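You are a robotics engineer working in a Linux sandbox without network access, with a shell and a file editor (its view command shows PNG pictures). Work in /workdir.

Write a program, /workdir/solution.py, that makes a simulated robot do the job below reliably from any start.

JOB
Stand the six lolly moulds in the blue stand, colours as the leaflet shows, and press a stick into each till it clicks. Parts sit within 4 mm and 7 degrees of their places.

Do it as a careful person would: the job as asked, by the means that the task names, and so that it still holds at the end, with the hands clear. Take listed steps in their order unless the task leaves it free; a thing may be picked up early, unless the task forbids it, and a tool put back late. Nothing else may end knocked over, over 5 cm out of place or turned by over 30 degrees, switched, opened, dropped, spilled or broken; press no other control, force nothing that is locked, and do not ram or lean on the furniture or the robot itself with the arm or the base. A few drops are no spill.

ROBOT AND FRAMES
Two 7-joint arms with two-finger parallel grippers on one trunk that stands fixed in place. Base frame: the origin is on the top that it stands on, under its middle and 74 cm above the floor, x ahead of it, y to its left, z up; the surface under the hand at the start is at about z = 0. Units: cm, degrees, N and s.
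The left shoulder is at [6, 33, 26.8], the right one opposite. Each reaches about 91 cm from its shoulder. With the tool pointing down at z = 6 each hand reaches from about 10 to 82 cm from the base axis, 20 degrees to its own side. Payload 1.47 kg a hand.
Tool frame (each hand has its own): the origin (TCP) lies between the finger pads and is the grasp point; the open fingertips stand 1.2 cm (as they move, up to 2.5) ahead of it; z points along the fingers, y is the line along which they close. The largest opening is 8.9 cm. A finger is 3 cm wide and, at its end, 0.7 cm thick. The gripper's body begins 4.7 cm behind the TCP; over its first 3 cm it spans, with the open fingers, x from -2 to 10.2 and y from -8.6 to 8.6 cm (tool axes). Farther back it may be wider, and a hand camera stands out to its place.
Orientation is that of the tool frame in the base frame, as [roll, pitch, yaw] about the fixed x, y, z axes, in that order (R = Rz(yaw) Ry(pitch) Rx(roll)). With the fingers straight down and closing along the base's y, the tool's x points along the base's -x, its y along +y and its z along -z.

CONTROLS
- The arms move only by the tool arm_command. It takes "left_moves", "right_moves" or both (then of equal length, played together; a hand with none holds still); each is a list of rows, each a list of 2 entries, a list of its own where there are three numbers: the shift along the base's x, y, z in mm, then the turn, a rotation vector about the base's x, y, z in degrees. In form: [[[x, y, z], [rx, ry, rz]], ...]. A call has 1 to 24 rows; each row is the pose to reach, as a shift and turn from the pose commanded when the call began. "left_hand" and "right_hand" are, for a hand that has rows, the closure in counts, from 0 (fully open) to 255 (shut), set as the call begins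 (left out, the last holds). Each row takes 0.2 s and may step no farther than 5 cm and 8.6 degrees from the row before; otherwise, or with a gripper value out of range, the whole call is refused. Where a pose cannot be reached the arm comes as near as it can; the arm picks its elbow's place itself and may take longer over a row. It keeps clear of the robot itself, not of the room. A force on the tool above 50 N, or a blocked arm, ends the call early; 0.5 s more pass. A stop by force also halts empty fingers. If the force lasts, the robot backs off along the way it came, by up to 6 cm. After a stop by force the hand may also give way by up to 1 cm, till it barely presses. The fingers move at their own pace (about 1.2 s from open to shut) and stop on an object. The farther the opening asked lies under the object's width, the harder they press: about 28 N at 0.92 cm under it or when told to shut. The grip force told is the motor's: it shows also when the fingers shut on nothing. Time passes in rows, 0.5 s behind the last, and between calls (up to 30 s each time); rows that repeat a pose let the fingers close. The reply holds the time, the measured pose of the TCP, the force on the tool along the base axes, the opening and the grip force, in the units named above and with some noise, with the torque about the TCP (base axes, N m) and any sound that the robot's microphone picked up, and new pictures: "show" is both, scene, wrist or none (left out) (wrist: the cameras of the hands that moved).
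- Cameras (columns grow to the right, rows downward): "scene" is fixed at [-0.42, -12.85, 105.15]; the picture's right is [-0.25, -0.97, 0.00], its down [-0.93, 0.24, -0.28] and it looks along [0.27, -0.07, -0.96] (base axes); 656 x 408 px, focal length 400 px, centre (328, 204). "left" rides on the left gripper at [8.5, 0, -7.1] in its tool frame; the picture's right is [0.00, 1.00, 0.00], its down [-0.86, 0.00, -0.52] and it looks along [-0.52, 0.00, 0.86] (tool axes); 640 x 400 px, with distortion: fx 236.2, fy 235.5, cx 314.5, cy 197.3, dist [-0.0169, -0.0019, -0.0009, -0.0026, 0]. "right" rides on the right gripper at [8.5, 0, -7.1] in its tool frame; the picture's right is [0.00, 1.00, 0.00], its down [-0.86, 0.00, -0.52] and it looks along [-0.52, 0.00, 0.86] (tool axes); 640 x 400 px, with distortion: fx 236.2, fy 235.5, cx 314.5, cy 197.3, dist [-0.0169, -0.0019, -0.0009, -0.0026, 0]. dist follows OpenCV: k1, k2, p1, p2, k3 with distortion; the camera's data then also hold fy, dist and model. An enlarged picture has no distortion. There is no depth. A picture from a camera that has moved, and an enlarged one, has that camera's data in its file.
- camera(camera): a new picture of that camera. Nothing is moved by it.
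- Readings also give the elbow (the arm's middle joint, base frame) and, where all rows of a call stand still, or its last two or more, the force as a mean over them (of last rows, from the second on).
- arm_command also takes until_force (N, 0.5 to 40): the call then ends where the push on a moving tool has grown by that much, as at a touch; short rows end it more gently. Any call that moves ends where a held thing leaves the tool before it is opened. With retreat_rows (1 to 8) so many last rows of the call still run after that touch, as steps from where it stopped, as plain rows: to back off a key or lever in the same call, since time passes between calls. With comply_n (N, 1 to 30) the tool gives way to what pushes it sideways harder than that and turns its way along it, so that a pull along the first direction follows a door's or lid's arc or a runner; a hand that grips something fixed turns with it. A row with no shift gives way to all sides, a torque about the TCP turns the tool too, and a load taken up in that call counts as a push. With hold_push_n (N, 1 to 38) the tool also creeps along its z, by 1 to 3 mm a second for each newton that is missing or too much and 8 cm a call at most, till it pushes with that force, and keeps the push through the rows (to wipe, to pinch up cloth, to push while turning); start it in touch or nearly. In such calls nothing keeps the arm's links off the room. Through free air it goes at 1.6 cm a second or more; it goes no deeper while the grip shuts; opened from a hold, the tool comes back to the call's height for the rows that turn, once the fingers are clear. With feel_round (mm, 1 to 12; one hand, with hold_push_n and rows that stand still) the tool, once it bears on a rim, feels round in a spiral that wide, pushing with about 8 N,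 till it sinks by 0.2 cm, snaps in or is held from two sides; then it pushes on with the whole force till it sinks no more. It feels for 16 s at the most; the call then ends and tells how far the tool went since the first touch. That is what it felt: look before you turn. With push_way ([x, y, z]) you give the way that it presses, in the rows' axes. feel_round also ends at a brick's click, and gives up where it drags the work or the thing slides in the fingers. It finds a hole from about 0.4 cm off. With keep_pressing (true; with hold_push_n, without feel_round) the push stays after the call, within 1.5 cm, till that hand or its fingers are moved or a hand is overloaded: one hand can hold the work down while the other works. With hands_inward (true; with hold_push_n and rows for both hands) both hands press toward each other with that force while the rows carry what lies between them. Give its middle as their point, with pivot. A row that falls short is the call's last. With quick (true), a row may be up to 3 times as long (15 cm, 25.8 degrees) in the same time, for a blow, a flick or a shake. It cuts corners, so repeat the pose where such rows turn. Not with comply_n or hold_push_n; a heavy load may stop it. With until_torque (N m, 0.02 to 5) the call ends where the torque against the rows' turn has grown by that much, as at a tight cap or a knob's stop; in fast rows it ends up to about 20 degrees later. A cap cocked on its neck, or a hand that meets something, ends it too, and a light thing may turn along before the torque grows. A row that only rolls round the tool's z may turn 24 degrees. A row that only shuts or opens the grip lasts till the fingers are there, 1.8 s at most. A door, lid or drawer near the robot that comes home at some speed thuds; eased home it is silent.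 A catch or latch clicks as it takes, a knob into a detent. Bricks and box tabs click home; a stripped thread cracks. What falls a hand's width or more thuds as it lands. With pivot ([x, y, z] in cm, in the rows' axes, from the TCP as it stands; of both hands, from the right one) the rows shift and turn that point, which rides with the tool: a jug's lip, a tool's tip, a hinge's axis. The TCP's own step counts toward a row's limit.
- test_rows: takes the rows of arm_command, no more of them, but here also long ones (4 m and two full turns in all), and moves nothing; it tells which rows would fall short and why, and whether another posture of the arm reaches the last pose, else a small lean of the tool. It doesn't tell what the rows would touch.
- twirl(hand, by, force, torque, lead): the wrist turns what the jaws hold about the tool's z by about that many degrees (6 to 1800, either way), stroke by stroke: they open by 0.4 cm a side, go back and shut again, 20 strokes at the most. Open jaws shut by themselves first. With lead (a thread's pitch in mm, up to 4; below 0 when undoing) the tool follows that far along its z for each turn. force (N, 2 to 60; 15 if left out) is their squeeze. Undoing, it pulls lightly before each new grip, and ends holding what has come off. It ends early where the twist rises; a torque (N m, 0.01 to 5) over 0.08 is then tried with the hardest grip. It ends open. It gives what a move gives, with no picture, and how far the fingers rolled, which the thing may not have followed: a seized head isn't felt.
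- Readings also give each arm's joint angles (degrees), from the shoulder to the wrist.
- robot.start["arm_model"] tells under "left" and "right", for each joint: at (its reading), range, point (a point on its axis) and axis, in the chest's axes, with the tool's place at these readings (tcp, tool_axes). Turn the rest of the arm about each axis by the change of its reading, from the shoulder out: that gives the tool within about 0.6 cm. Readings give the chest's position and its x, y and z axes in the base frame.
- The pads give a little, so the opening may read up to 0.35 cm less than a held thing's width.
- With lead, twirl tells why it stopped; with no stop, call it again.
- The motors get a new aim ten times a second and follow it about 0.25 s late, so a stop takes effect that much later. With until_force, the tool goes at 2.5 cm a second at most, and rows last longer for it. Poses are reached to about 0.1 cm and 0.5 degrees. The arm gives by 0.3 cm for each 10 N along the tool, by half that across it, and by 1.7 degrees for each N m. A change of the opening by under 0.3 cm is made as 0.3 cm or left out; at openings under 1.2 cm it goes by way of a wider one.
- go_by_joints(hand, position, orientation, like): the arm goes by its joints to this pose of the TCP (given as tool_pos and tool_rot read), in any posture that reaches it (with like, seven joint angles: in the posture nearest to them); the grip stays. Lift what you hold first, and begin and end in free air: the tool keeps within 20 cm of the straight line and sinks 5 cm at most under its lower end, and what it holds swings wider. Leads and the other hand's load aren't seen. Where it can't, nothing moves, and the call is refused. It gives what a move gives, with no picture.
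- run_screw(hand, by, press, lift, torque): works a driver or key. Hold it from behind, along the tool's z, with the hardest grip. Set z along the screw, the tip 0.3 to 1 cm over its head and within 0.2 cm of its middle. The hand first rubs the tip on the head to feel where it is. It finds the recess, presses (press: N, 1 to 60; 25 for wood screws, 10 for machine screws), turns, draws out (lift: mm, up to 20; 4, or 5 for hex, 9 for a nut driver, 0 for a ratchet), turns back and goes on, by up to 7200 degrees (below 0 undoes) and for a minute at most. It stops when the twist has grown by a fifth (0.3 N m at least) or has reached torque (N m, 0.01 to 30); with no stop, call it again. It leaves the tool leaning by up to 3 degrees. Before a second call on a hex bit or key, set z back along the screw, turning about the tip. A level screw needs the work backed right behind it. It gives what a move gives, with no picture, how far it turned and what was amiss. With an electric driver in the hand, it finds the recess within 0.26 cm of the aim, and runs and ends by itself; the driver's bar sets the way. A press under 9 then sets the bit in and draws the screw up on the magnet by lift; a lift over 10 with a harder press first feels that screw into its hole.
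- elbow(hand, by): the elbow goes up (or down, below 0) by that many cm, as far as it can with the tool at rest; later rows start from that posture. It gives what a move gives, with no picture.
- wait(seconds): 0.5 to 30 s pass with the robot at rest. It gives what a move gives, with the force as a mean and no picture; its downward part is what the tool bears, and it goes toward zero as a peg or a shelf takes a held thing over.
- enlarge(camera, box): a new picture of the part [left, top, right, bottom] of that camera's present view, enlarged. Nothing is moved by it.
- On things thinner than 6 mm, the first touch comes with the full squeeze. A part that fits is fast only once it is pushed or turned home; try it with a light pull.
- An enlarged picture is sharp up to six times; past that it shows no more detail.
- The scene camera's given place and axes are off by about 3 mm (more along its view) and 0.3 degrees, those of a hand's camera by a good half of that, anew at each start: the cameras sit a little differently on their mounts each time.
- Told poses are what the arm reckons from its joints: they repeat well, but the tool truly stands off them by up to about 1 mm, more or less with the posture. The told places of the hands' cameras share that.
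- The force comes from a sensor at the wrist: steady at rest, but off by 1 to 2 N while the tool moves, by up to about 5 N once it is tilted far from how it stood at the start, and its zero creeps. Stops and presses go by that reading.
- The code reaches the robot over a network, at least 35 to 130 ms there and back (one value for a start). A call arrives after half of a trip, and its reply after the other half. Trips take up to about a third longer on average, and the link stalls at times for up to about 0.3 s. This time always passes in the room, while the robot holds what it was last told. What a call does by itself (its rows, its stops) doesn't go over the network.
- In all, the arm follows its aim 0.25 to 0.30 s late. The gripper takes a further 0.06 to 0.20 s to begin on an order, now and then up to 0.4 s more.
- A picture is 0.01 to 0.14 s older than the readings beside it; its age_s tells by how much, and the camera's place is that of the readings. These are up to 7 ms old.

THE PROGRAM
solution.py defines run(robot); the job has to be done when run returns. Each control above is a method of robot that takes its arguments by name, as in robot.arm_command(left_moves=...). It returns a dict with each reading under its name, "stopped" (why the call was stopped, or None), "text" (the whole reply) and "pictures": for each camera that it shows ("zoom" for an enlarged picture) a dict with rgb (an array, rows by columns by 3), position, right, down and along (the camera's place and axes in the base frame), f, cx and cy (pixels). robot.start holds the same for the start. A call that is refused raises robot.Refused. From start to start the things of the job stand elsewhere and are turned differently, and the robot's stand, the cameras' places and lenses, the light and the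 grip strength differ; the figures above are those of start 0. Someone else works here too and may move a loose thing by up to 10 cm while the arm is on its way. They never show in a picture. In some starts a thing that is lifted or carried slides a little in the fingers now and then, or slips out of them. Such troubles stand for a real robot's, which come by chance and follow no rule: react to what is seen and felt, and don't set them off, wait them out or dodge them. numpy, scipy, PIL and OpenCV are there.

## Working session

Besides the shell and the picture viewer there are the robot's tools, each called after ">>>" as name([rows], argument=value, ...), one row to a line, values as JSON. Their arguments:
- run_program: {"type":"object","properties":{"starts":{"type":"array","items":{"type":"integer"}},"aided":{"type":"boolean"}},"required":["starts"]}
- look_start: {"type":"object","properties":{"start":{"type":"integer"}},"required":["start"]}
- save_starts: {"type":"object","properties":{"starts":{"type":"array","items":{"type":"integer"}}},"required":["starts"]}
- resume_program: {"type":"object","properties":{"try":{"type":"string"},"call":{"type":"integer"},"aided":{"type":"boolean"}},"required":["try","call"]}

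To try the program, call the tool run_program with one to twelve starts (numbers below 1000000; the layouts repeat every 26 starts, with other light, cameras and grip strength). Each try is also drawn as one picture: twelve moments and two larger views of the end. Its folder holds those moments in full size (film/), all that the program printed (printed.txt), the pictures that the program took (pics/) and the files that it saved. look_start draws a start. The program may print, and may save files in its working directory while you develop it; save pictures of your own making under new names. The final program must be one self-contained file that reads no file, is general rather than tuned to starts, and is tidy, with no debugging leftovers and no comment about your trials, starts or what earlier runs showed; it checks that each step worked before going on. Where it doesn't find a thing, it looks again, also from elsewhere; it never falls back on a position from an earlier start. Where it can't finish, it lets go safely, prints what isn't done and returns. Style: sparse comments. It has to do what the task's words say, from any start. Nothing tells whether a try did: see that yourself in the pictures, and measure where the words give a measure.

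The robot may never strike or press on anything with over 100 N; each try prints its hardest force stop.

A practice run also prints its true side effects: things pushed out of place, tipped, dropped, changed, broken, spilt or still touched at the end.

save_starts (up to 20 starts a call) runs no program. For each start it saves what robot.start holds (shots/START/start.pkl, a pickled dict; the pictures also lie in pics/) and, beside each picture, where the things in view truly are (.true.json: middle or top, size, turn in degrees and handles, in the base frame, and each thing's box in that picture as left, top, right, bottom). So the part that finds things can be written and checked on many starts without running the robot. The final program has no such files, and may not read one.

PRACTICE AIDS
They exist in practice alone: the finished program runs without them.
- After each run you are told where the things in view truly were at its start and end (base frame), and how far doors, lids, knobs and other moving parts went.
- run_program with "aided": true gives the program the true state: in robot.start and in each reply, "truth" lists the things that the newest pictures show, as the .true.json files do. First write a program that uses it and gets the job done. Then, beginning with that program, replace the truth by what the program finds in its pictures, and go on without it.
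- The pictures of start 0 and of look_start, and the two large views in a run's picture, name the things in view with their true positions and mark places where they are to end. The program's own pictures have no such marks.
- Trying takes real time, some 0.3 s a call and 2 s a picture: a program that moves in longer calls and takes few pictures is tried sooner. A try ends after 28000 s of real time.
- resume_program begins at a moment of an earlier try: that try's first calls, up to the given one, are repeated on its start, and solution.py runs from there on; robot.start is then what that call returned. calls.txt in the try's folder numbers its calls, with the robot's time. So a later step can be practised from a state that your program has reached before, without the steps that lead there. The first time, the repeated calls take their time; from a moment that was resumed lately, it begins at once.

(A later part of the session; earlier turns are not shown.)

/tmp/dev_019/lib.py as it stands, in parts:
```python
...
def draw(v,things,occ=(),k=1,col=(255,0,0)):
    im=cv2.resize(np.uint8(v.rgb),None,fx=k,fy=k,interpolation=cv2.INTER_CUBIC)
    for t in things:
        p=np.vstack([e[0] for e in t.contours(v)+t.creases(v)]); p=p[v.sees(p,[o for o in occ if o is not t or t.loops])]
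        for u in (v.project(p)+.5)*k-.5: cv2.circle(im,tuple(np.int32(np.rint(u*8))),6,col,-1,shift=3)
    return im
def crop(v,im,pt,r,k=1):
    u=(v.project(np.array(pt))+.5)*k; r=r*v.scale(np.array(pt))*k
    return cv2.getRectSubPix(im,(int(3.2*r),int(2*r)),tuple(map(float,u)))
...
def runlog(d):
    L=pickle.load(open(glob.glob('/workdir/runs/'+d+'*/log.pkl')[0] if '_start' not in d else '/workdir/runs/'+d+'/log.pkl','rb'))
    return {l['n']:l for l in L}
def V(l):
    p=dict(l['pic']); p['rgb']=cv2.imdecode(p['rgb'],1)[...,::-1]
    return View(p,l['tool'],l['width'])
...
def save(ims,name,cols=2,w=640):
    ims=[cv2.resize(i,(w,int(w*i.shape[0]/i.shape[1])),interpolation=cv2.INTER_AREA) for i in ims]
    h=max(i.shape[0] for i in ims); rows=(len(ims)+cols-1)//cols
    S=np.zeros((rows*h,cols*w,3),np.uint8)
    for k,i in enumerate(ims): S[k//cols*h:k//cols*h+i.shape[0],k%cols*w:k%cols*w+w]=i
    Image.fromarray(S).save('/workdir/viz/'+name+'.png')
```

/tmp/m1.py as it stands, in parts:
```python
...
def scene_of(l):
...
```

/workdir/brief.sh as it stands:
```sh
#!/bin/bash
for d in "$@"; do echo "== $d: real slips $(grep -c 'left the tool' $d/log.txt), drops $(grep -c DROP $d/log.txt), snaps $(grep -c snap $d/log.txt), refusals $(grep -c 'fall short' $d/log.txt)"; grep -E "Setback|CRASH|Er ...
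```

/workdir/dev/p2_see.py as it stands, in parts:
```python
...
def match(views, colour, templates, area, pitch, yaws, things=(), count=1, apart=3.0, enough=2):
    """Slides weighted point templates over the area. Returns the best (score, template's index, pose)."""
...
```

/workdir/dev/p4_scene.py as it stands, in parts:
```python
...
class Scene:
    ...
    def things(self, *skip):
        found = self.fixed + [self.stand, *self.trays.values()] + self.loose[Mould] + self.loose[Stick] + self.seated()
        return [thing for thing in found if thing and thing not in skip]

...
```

>>> run_program(starts=[0,8,14,13,25,12], aided=true)

```text
start 0: the program ran to its end; ended at 1051 s after 546 calls; force stops 0; side effects: none; picture: runs/024_start0/film.png
truly, at the start (base frame, cm): lolly stand middle [27.8, -29.0, 1.8], turned -90.0 degrees; carrot lolly mould middle [32.2, -3.3, 4.5], turned -91.0 degrees; mango lolly mould middle [32.0, -10.8, 4.5], turned -91.0 degrees; berry lolly mould middle [32.3, 4.2, 4.5], turned -91.0 degrees; carrot lolly mould middle [11.7, 3.8, 4.0], turned 87.0 degrees; mango lolly mould middle [10.2, -5.4, 4.0], turned -54.0 degrees; berry lolly mould middle [21.0, 6.2, 4.5], turned -42.0 degrees; lolly stick middle [29.5, -47.9, 2.6], turned -100.0 degrees; lolly stick middle [25.9, -54.6, 2.6], turned 168.0 degrees; lolly stick middle [28.0, -64.9, 6.0], turned -102.0 degrees; lolly stick middle [11.1, -51.1, 2.1], turned -93.0 degrees; lolly stick middle [19.7, -55.6, 6.0], turned -102.0 degrees; lolly stick middle [18.2, -62.9, 6.0], turned -102.0 degrees; white mould tray middle [27.2, -3.2, 0.7], turned -91.0 degrees; smoothie lollies leaflet middle [50.3, -26.3, 13.3], turned -90.0 degrees;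 white stick tray middle [24.6, -56.6, 3.1], turned -102.0 degrees
truly, at the end (base frame, cm): lolly stand middle [27.8, -29.0, 1.8], turned -90.0 degrees; carrot lolly mould middle [31.5, -21.8, 4.8], turned 90.0 degrees; mango lolly mould middle [31.5, -29.1, 4.8], turned -90.0 degrees; berry lolly mould middle [24.2, -36.2, 4.8], turned -90.0 degrees; carrot lolly mould middle [24.2, -21.8, 4.8], turned 90.0 degrees; mango lolly mould middle [24.3, -29.0, 4.8], turned -90.0 degrees; berry lolly mould middle [31.5, -36.2, 4.8], turned -90.0 degrees; lolly stick middle [24.2, -21.8, 7.9], turned 90.0 degrees; lolly stick middle [24.3, -29.0, 7.9], turned 90.0 degrees; lolly stick middle [31.5, -21.8, 7.9], turned -89.0 degrees; lolly stick middle [24.2, -36.2, 7.9], turned -90.0 degrees; lolly stick middle [31.5, -36.2, 7.9], turned -90.0 degrees; lolly stick middle [31.5, -29.1, 7.9], turned -90.0 degrees; white stick tray middle [24.6, -56.6, 3.1], turned -102.0 degrees
Setback: dropped on purpose.
Setback: dropped on purpose.
Setback: dropped on purpose.
Setback: dropped on purpose.
Setback: dropped on purpose.
Setback: dropped on purpose.
cpu 115 pics 87

start 8: the program ran to its end; ended at 2094 s after 1130 calls; force stops 0; side effects: none; picture: runs/024_start8/film.png
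truly, at the start (base frame, cm): lolly stand middle [29.9, -29.1, 1.8], turned -94.0 degrees; carrot lolly mould middle [33.3, -1.9, 4.5], turned -75.0 degrees; mango lolly mould middle [30.8, -9.0, 4.5], turned -90.0 degrees; berry lolly mould middle [33.6, 5.1, 4.5], turned -146.0 degrees; carrot lolly mould middle [21.9, 7.3, 4.5], turned 135.0 degrees; mango lolly mould middle [10.9, 3.9, 4.0], turned 129.0 degrees; berry lolly mould middle [19.5, -7.2, 4.5], turned 175.0 degrees; lolly stick middle [33.3, -46.1, 2.7], turned -177.0 degrees; lolly stick middle [31.4, -57.5, 6.0], turned -87.0 degrees; lolly stick middle [30.2, -65.7, 6.0], turned 118.0 degrees; lolly stick middle [23.1, -48.5, 2.6], turned 88.0 degrees; lolly stick middle [11.9, -50.5, 2.1], turned 24.0 degrees; lolly stick middle [19.4, -61.5, 2.6], turned 108.0 degrees; smoothie lollies leaflet middle [50.3, -17.9, 13.3], turned -93.0 degrees; white mould tray middle [25.8, -1.5, 0.7], turned -90.0 degrees; white stick tray middle [26.4, -57.8, 3.1], turned -87.0 degrees
truly, at the end (base frame, cm): lolly stand middle [29.9, -29.1, 1.8], turned -94.0 degrees; carrot lolly mould middle [26.7, -21.7, 4.9], turned -94.0 degrees; mango lolly mould middle [33.5, -29.5, 4.8], turned -95.0 degrees; berry lolly mould middle [25.7, -36.1, 4.8], turned -95.0 degrees; carrot lolly mould middle [34.2, -22.3, 4.8], turned 86.0 degrees; mango lolly mould middle [26.4, -28.8, 4.8], turned 86.0 degrees; berry lolly mould middle [30.2, -20.2, 7.0], turned -95.0 degrees; lolly stick middle [25.7, -36.1, 7.9], turned 85.0 degrees; lolly stick middle [34.2, -22.3, 7.9], turned -94.0 degrees; lolly stick middle [33.5, -29.5, 7.9], turned 86.0 degrees; lolly stick middle [23.0, -48.4, 2.6], turned 88.0 degrees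; lolly stick middle [19.8, 21.0, 2.1], turned -90.0 degrees; lolly stick middle [26.4, -28.8, 7.9], turned 86.0 degrees; white stick tray middle [26.4, -57.7, 3.1], turned -87.0 degrees
Setback: dropped on purpose.
Setback: dropped on purpose.
Setback: dropped on purpose.
Setback: the mould no longer lies as it did.
Setback: the mould no longer lies as it did.
Setback: the mould no longer lies as it did.
cpu 277 pics 225

start 14: the program ran to its end; ended at 1062 s after 559 calls; force stops 0; side effects: none; picture: runs/024_start14/film.png
truly, at the start (base frame, cm): lolly stand middle [25.1, -28.9, 1.8], turned -85.0 degrees; carrot lolly mould middle [31.2, -2.2, 4.5], turned -93.0 degrees; mango lolly mould middle [31.4, -8.2, 4.5], turned -20.0 degrees; berry lolly mould middle [33.1, 3.1, 4.5], turned 173.0 degrees; carrot lolly mould middle [20.7, -9.1, 4.5], turned -93.0 degrees; mango lolly mould middle [24.4, 5.1, 4.5], turned 138.0 degrees; lolly stick middle [13.0, -48.1, 2.1], turned -105.0 degrees; lolly stick middle [31.1, -49.1, 6.0], turned 83.0 degrees; lolly stick middle [34.6, -61.9, 2.6], turned 172.0 degrees; lolly stick middle [21.0, -49.7, 6.0], turned -87.0 degrees; lolly stick middle [21.3, -57.2, 6.0], turned -87.0 degrees; lolly stick middle [21.7, -64.7, 6.0], turned -87.0 degrees; smoothie lollies leaflet middle [50.8, -25.2, 13.3], turned -87.0 degrees; white stick tray middle [26.3, -56.9, 3.1], turned -87.0 degrees; white mould tray middle [26.2, -1.9, 0.7], turned -93.0 degrees
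truly, at the end (base frame, cm): lolly stand middle [25.1, -28.8, 1.8], turned -85.0 degrees; carrot lolly mould middle [28.1, -21.3, 4.8], turned -85.0 degrees; mango lolly mould middle [28.7, -28.5, 4.8], turned -84.0 degrees; berry lolly mould middle [29.3, -35.7, 4.8], turned 95.0 degrees; carrot lolly mould middle [20.9, -21.9, 4.8], turned -85.0 degrees; mango lolly mould middle [39.0, -10.0, 2.3], turned -176.0 degrees; berry lolly mould middle [22.2, -36.3, 4.8], turned -85.0 degrees; lolly stick middle [13.0, -48.1, 2.1], turned -105.0 degrees; lolly stick middle [28.7, -28.5, 7.9], turned 96.0 degrees; lolly stick middle [22.2, -36.3, 7.9], turned 95.0 degrees; lolly stick middle [20.9, -21.9, 7.9], turned 93.0 degrees; lolly stick middle [29.3, -35.7, 7.9], turned -85.0 degrees; lolly stick middle [28.1, -21.3, 7.9], turned -86.0 degrees; white stick tray middle [26.4, -56.9, 3.1], turned -87.0 degrees
Setback: dropped on purpose.
Setback: dropped on purpose.
Setback: there is no room for the fingers at the mould.
Setback: there is no way to take a mould.
Setback: there is no way to take a mould.
Setback: dropped on purpose.
cpu 136 pics 106

start 13: the program ran to its end; ended at 1059 s after 534 calls; force stops 0; side effects: none; picture: runs/024_start13/film.png
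truly, at the start (base frame, cm): lolly stand middle [30.9, -1.5, 1.8], turned -9.0 degrees; carrot lolly mould middle [40.8, 28.5, 4.5], turned -90.0 degrees; mango lolly mould middle [40.8, 21.0, 4.5], turned -90.0 degrees; berry lolly mould middle [42.6, 35.3, 4.5], turned 110.0 degrees; carrot lolly mould middle [30.2, 29.9, 4.5], turned 163.0 degrees; mango lolly mould middle [20.4, 28.2, 4.0], turned -103.0 degrees; berry lolly mould middle [27.7, 35.8, 4.5], turned 172.0 degrees; lolly stick middle [38.7, -19.5, 6.0], turned -86.0 degrees; lolly stick middle [40.8, -30.9, 2.6], turned -118.0 degrees; lolly stick middle [35.7, -35.6, 2.6], turned 167.0 degrees; lolly stick middle [28.8, -20.2, 6.0], turned -86.0 degrees; lolly stick middle [27.5, -27.3, 6.0], turned -118.0 degrees; lolly stick middle [29.8, -35.2, 6.0], turned -86.0 degrees; white stick tray middle [34.3, -27.4, 3.1], turned -86.0 degrees; white mould tray middle [35.8, 28.5, 0.7], turned -90.0 degrees; smoothie lollies leaflet middle [61.8, 6.9, 13.3], turned -88.0 degrees
truly, at the end (base frame, cm): lolly stand middle [30.8, -1.7, 1.8], turned -9.0 degrees; carrot lolly mould middle [23.2, -4.2, 4.8], turned 171.0 degrees; mango lolly mould middle [31.5, 1.9, 4.8], turned -9.0 degrees; berry lolly mould middle [38.5, 0.7, 4.8], turned 171.0 degrees; carrot lolly mould middle [24.3, 2.9, 4.8], turned -9.0 degrees; mango lolly mould middle [30.3, -5.3, 4.8], turned -9.0 degrees; berry lolly mould middle [37.4, -6.5, 4.8], turned 171.0 degrees; lolly stick middle [31.5, 1.9, 7.9], turned -10.0 degrees; lolly stick middle [37.4, -6.5, 7.9], turned 171.0 degrees; lolly stick middle [30.3, -5.3, 7.9], turned 171.0 degrees; lolly stick middle [24.3, 2.9, 7.9], turned -9.0 degrees; lolly stick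 middle [23.2, -4.2, 7.9], turned -9.0 degrees; lolly stick middle [38.5, 0.7, 7.9], turned -9.0 degrees; white mould tray middle [35.8, 28.5, 0.7], turned -90.0 degrees
Setback: dropped on purpose.
Setback: there is no way to put the mould in.
Setback: dropped on purpose.
Setback: dropped on purpose.
Setback: dropped on purpose.
Setback: dropped on purpose.
cpu 140 pics 90

start 25: the program ran to its end; ended at 2440 s after 1247 calls; force stops 0; side effects: none; picture: runs/024_start25/film.png
truly, at the start (base frame, cm): lolly stand middle [37.7, -28.6, 1.8], turned -87.0 degrees; carrot lolly mould middle [40.0, -2.2, 4.5], turned 177.0 degrees; mango lolly mould middle [40.8, -9.0, 4.5], turned -90.0 degrees; berry lolly mould middle [40.8, 6.0, 4.5], turned -90.0 degrees; carrot lolly mould middle [30.1, -2.8, 4.5], turned -46.0 degrees; mango lolly mould middle [20.5, 5.8, 4.0], turned 17.0 degrees; berry lolly mould middle [20.1, -9.6, 4.0], turned 47.0 degrees; lolly stick middle [21.9, -49.8, 1.8], turned 62.0 degrees; lolly stick middle [40.7, -53.5, 2.6], turned -126.0 degrees; lolly stick middle [36.5, -63.9, 2.6], turned -50.0 degrees; lolly stick middle [33.4, -46.5, 2.6], turned 47.0 degrees; lolly stick middle [34.4, -57.2, 2.6], turned 10.0 degrees; lolly stick middle [26.9, -64.6, 2.6], turned 52.0 degrees; white mould tray middle [35.8, -1.5, 0.7], turned -90.0 degrees; smoothie lollies leaflet middle [61.9, -25.9, 13.3], turned -90.0 degrees; white stick tray middle [35.8, -56.5, 3.1], turned -90.0 degrees
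truly, at the end (base frame, cm): lolly stand middle [37.7, -28.6, 1.8], turned -87.0 degrees; carrot lolly mould middle [33.7, -21.6, 4.8], turned 94.0 degrees; mango lolly mould middle [34.1, -28.9, 4.8], turned -87.0 degrees; berry lolly mould middle [41.6, -35.7, 4.8], turned -87.0 degrees; carrot lolly mould middle [41.0, -21.2, 4.8], turned -87.0 degrees; mango lolly mould middle [41.4, -28.5, 4.8], turned 93.0 degrees; berry lolly mould middle [34.5, -36.0, 4.8], turned 93.0 degrees; lolly stick middle [41.4, -28.5, 7.9], turned 93.0 degrees; lolly stick middle [40.7, -53.5, 2.6], turned -126.0 degrees; lolly stick middle [36.9, -24.1, 5.2], turned -122.0 degrees; lolly stick middle [34.5, -36.0, 7.9], turned 93.0 degrees; lolly stick middle [41.6, -35.7, 7.9], turned 93.0 degrees; lolly stick middle [41.0, -21.2, 7.9], turned 93.0 degrees; white stick tray middle [35.8, -56.5, 3.1], turned -90.0 degrees
Setback: dropped on purpose.
Setback: dropped on purpose.
Setback: dropped on purpose.
Setback: dropped on purpose.
Setback: dropped on purpose.
Setback: dropped on purpose.
cpu 522 pics 273

start 12: the program ran to its end; ended at 1098 s after 584 calls; force stops 0; side effects: none; picture: runs/024_start12/film.png
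truly, at the start (base frame, cm): lolly stand middle [35.9, -28.3, 1.8], turned -13.0 degrees; carrot lolly mould middle [42.4, 0.1, 4.5], turned 20.0 degrees; mango lolly mould middle [43.7, -10.5, 4.5], turned 134.0 degrees; berry lolly mould middle [43.6, 8.8, 4.5], turned 171.0 degrees; carrot lolly mould middle [19.5, -4.2, 4.0], turned 18.0 degrees; mango lolly mould middle [28.1, 3.9, 4.5], turned 82.0 degrees; berry lolly mould middle [31.5, -9.0, 4.5], turned 114.0 degrees; lolly stick middle [40.6, -48.0, 6.0], turned -91.0 degrees; lolly stick middle [36.9, -53.7, 2.6], turned 106.0 degrees; lolly stick middle [40.5, -63.0, 6.0], turned -91.0 degrees; lolly stick middle [22.0, -48.6, 2.1], turned -64.0 degrees; lolly stick middle [26.6, -62.2, 2.9], turned 148.0 degrees; lolly stick middle [34.7, -62.6, 2.6], turned -31.0 degrees; white mould tray middle [37.0, -0.9, 0.7], turned -92.0 degrees; smoothie lollies leaflet middle [61.6, -26.9, 13.3], turned -93.0 degrees; white stick tray middle [35.6, -55.4, 3.1], turned -91.0 degrees
truly, at the end (base frame, cm): lolly stand middle [35.9, -28.3, 1.8], turned -13.0 degrees; carrot lolly mould middle [29.7, -23.2, 4.8], turned -13.0 degrees; mango lolly mould middle [35.1, -31.8, 4.8], turned -13.0 degrees; berry lolly mould middle [43.7, -26.5, 4.8], turned 167.0 degrees; carrot lolly mould middle [28.0, -30.2, 4.8], turned 167.0 degrees; mango lolly mould middle [36.8, -24.8, 4.8], turned 167.0 degrees; berry lolly mould middle [42.2, -33.5, 4.8], turned -13.0 degrees; lolly stick middle [29.7, -23.2, 7.9], turned -14.0 degrees; lolly stick middle [43.7, -26.5, 7.9], turned 167.0 degrees; lolly stick middle [36.8, -24.8, 7.9], turned -14.0 degrees; lolly stick middle [42.2, -33.5, 7.9], turned 168.0 degrees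; lolly stick middle [35.1, -31.8, 7.9], turned -13.0 degrees; lolly stick middle [28.0, -30.2, 7.9], turned -13.0 degrees; white stick tray middle [35.6, -55.4, 3.1], turned -91.0 degrees
Setback: dropped on purpose.
Setback: dropped on purpose.
Setback: dropped on purpose.
Setback: the fingers missed the mould.
Setback: dropped on purpose.
Setback: dropped on purpose.
cpu 130 pics 101
```

```bash
cd /workdir && N=16 ./brief.sh runs/024_start{8,14,25}; N=4 ./brief.sh runs/024_start{13,12}
```

```text
== runs/024_start8: real slips 0, drops 6, snaps 4, refusals 0
      1 #210 follow mould False (32.70 -29.91 7.11 y118 t4.1) err [-0.14 -0.08 -1.7 ] t4.1 sup 6.2 left 0.0 Mo0.00 Mo0.16
      1 #222 follow mould False (31.60 -26.63 6.66 y1 t41.5) err [-0.41  0.97 -3.14] t41.5 sup 2.9 left 0.6 Mo0.75 Mo0.15
      1 #237 follow mould False (30.94 -26.45 5.94 y-3 t44.8) err [-1.35  0.4   3.98] t44.8 sup 1.8 left 1.5 Mo0.54 Mo0.06
      1 #250 follow mould False (31.09 -26.54 6.36 y4 t43.3) err [-0.66  1.07 -3.53] t43.3 sup 7.0 left 5.3 Mo0.69 Mo0.12
      1 #264 follow mould False (31.06 -26.57 6.11 y4 t42.9) err [-0.69  1.06 -3.76] t42.9 sup 8.9 left 0.0 Mo0.28 Mo0.08
      1 Setback: there is no way to take a mould.
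      1 Setback: there is no room for the fingers at the mould.
      2 Setback: there is no way to take a mould.
      1 #378 follow mould False (30.09 -26.09 2.30 y-173 t49.7) err [ 0.02 -0.24 -2.81] t-104.3 sup 0.4 left 0.0 Mo0.06
      1    #494 left uf 5 row 17 :  [] [26.31, -21.88, 14.82] [-1.0, -0.2, 0.9] w 1.2
      1    #501 left uf 5 row 16 :  [] [26.41, -21.85, 14.87] [-0.6, -0.1, 0.9] w 1.2
      1    #508 left uf 5 row 16 :  [] [26.35, -21.78, 15.05] [-0.6, -0.1, 0.5] w 1.2
      1 Setback: the stick does not go in.
      1    #575 right uf 5 row 19 :  [] [26.46, -21.66, 13.74] [-0.7, -0.7, 1.1] w 1.2
      1    #582 right uf 5 row 18 :  [] [26.54, -21.67, 13.75] [-0.9, -0.8, 1.3] w 1.2
      1    #589 right uf 5 row 18 :  [] [26.51, -21.66, 13.74] [-1.0, -1.4, 1.6] w 1.2
== runs/024_start14: real slips 0, drops 6, snaps 5, refusals 0
      1 Setback: there is no room for the fingers at the mould.
      7 Setback: there is no way to take a mould.
      1 Not done: the mould in the front row, middle.
      1 Not done: the stick in the front row, middle.
== runs/024_start25: real slips 1, drops 6, snaps 4, refusals 0
      1 Setback: there is no way to take a stick.
      1 Setback: there is no room for the fingers at the stick.
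      1 Setback: there is no way to take a stick.
      1 Setback: the fingers missed the stick.
      1 #737 follow stick False (37.32 -24.94 4.06 y-123 t41.9) err [ 0.64 -1.36 -1.77] t-97.1 sup 3.5 left 2.0 St0.17
      4 Setback: there is no way to take a stick.
      1 Setback: there is no way to hand the stick over.
     10 Setback: there is no way to take a stick.
      1 Not done: the stick in the front row, left.
      1 Not done: the stick in the front row, middle.
== runs/024_start13: real slips 0, drops 6, snaps 6, refusals 0
      1 Setback: there is no way to put the mould in.
== runs/024_start12: real slips 0, drops 6, snaps 6, refusals 3
      1 Setback: the fingers missed the mould.
```

```bash
cd /workdir && grep -h DROP runs/024_start{8,14,25}/log.txt | tr '\n' ';'; grep -n -m3 -B4 "no way to take" runs/024_start25/log.txt | cut -c1-120;  cat > /tmp/v1.py <<'E'
exec(open('/tmp/m1.py').read().split("if __name__")[0])
ims=[]
def show(d,n,kind,pt,back=0):
    L=runlog(d); ns=[k for k in L if k<=n]; l=L[ns[-1-back]]; sc=scene_of(l); v=V(l)
    ims.append(crop(v,draw(v,sc.loose[kind],sc.things(),2),pt,9,2))
    print(d,l['n'],[(t['name'][:6],t['centre'],t['tilt'],t['yaw']) for t in l['truth'] if t['name'].endswith('lolly '+kind.name) and t['tilt']>5])
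show('024_start8',222,Mould,(31,-28,8),1); show('024_start8',222,Mould,(31,-28,8),2); show('024_start8',490,Mould,(30,-22,8))
import re
def first(d,w):
    n=0
    for l in open('runs/%s/log.txt'%d):
        m=re.match(r'#(\d+)',l); n=int(m.group(1)) if m else n
        if w in l: return n
n=first('024_start14','no room'); show('024_start14',n,Mould,(39,-10,2)); show('024_start14',n,Mould,(39,-10,2),1)
n=first('024_start25','no room'); show('024_start25',n,Stick,(37,-24,5))
show('024_start25',737,Stick,(37,-24,5),1); show('024_start25',1247,Stick,(37,-24,5),1); show('024_start25',1247,Stick,(37,-24,5),2)
save(ims,'a',3,470)
E
python /tmp/v1.py
```

```text
#84 DROP mould [33.39 -1.85 13.04];#164 DROP mould [ 36.1  -32.1   17.62];#194 DROP mould [ 33.24 -28.52  16.81];#280 DROP mould [ 32.86 -29.01  17.15];#422 DROP stick [ 33.33 -46.08  13.47];#448 DROP stick [ 33.57 -46.62   9.93];#129 DROP mould [ 23.24 -27.24  17.74];#151 DROP mould [ 31.23 -16.21  19.42];#220 DROP mould [12.6  -7.11 11.46];#265 DROP mould [29.52  7.12 12.53];#432 DROP stick [ 21.4  -57.09  15.75];#458 DROP stick [ 21.32 -57.21  11.67];#78 DROP mould [40.05 -2.25 14.43];#97 DROP mould [43.19  0.4   6.25];#151 DROP mould [ 42.47 -18.21  16.47];#199 DROP mould [36.22 -3.13 10.25];#339 DROP stick [35.6  -0.2  11.82];#417 DROP stick [ 28.09 -26.63  16.88];209-#602 found stick [  5.74  45.96 -35.93  -7.28] 
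210-     (39.99 -53.04 2.11 y-126 t109.6) s19.1 q0.52  
211-     (18.52 -23.61 1.68 y114 t108.9) s18.2 q0.50  
212-     (37.33 -24.67 4.43 y-112 t140.4) s13.2 q0.54 
213:Setback: there is no way to take a stick.
--
230-#665 found stick [  5.74  48.99 -36.24 -11.91] 
231-     (40.02 -53.02 2.06 y-125 t108.9) s18.9 q0.48  
232-     (18.50 -23.62 1.67 y113 t109.0) s18.5 q0.54  
233-     (37.31 -24.68 4.41 y-112 t140.4) s13.2 q0.60 
234:Setback: there is no way to take a stick.
--
262-#767 found stick [  5.74  49.54 -37.46 -11.9 ] 
263-     (39.99 -53.04 2.14 y-126 t109.4) s19.0 q0.51  
264-     (18.50 -23.61 1.70 y113 t109.0) s18.4 q0.54  
265-     (37.18 -24.72 4.39 y58 t139.4) s13.3 q0.58 
266:Setback: there is no way to take a stick.
024_start8 219 [('berry ', [38.2, -38.9, 2.0], 88, -91.0)]
024_start8 216 [('berry ', [38.2, -38.9, 2.0], 88, -91.0)]
024_start8 479 [('berry ', [29.9, -22.8, 7.7], 152, -79.0)]
024_start14 167 [('mango ', [39.0, -10.0, 2.3], 87, -176.0)]
024_start14 164 [('mango ', [39.0, -10.0, 2.3], 87, -176.0)]
024_start25 634 [('lolly ', [40.7, -53.5, 2.6], 109, -126.0), ('lolly ', [37.0, -24.1, 5.3], 140, -111.0), ('lolly ', [17.7, -23.8, 2.1], 109, 113.0)]
024_start25 733 [('lolly ', [40.7, -53.5, 2.6], 109, -126.0), ('lolly ', [36.9, -24.1, 5.2], 139, -122.0), ('lolly ', [17.7, -23.8, 2.1], 109, 113.0)]
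024_start25 1241 [('lolly ', [40.7, -53.5, 2.6], 109, -126.0), ('lolly ', [36.9, -24.1, 5.2], 139, -122.0)]
024_start25 1237 [('lolly ', [40.7, -53.5, 2.6], 109, -126.0), ('lolly ', [36.9, -24.1, 5.2], 139, -122.0)]
```

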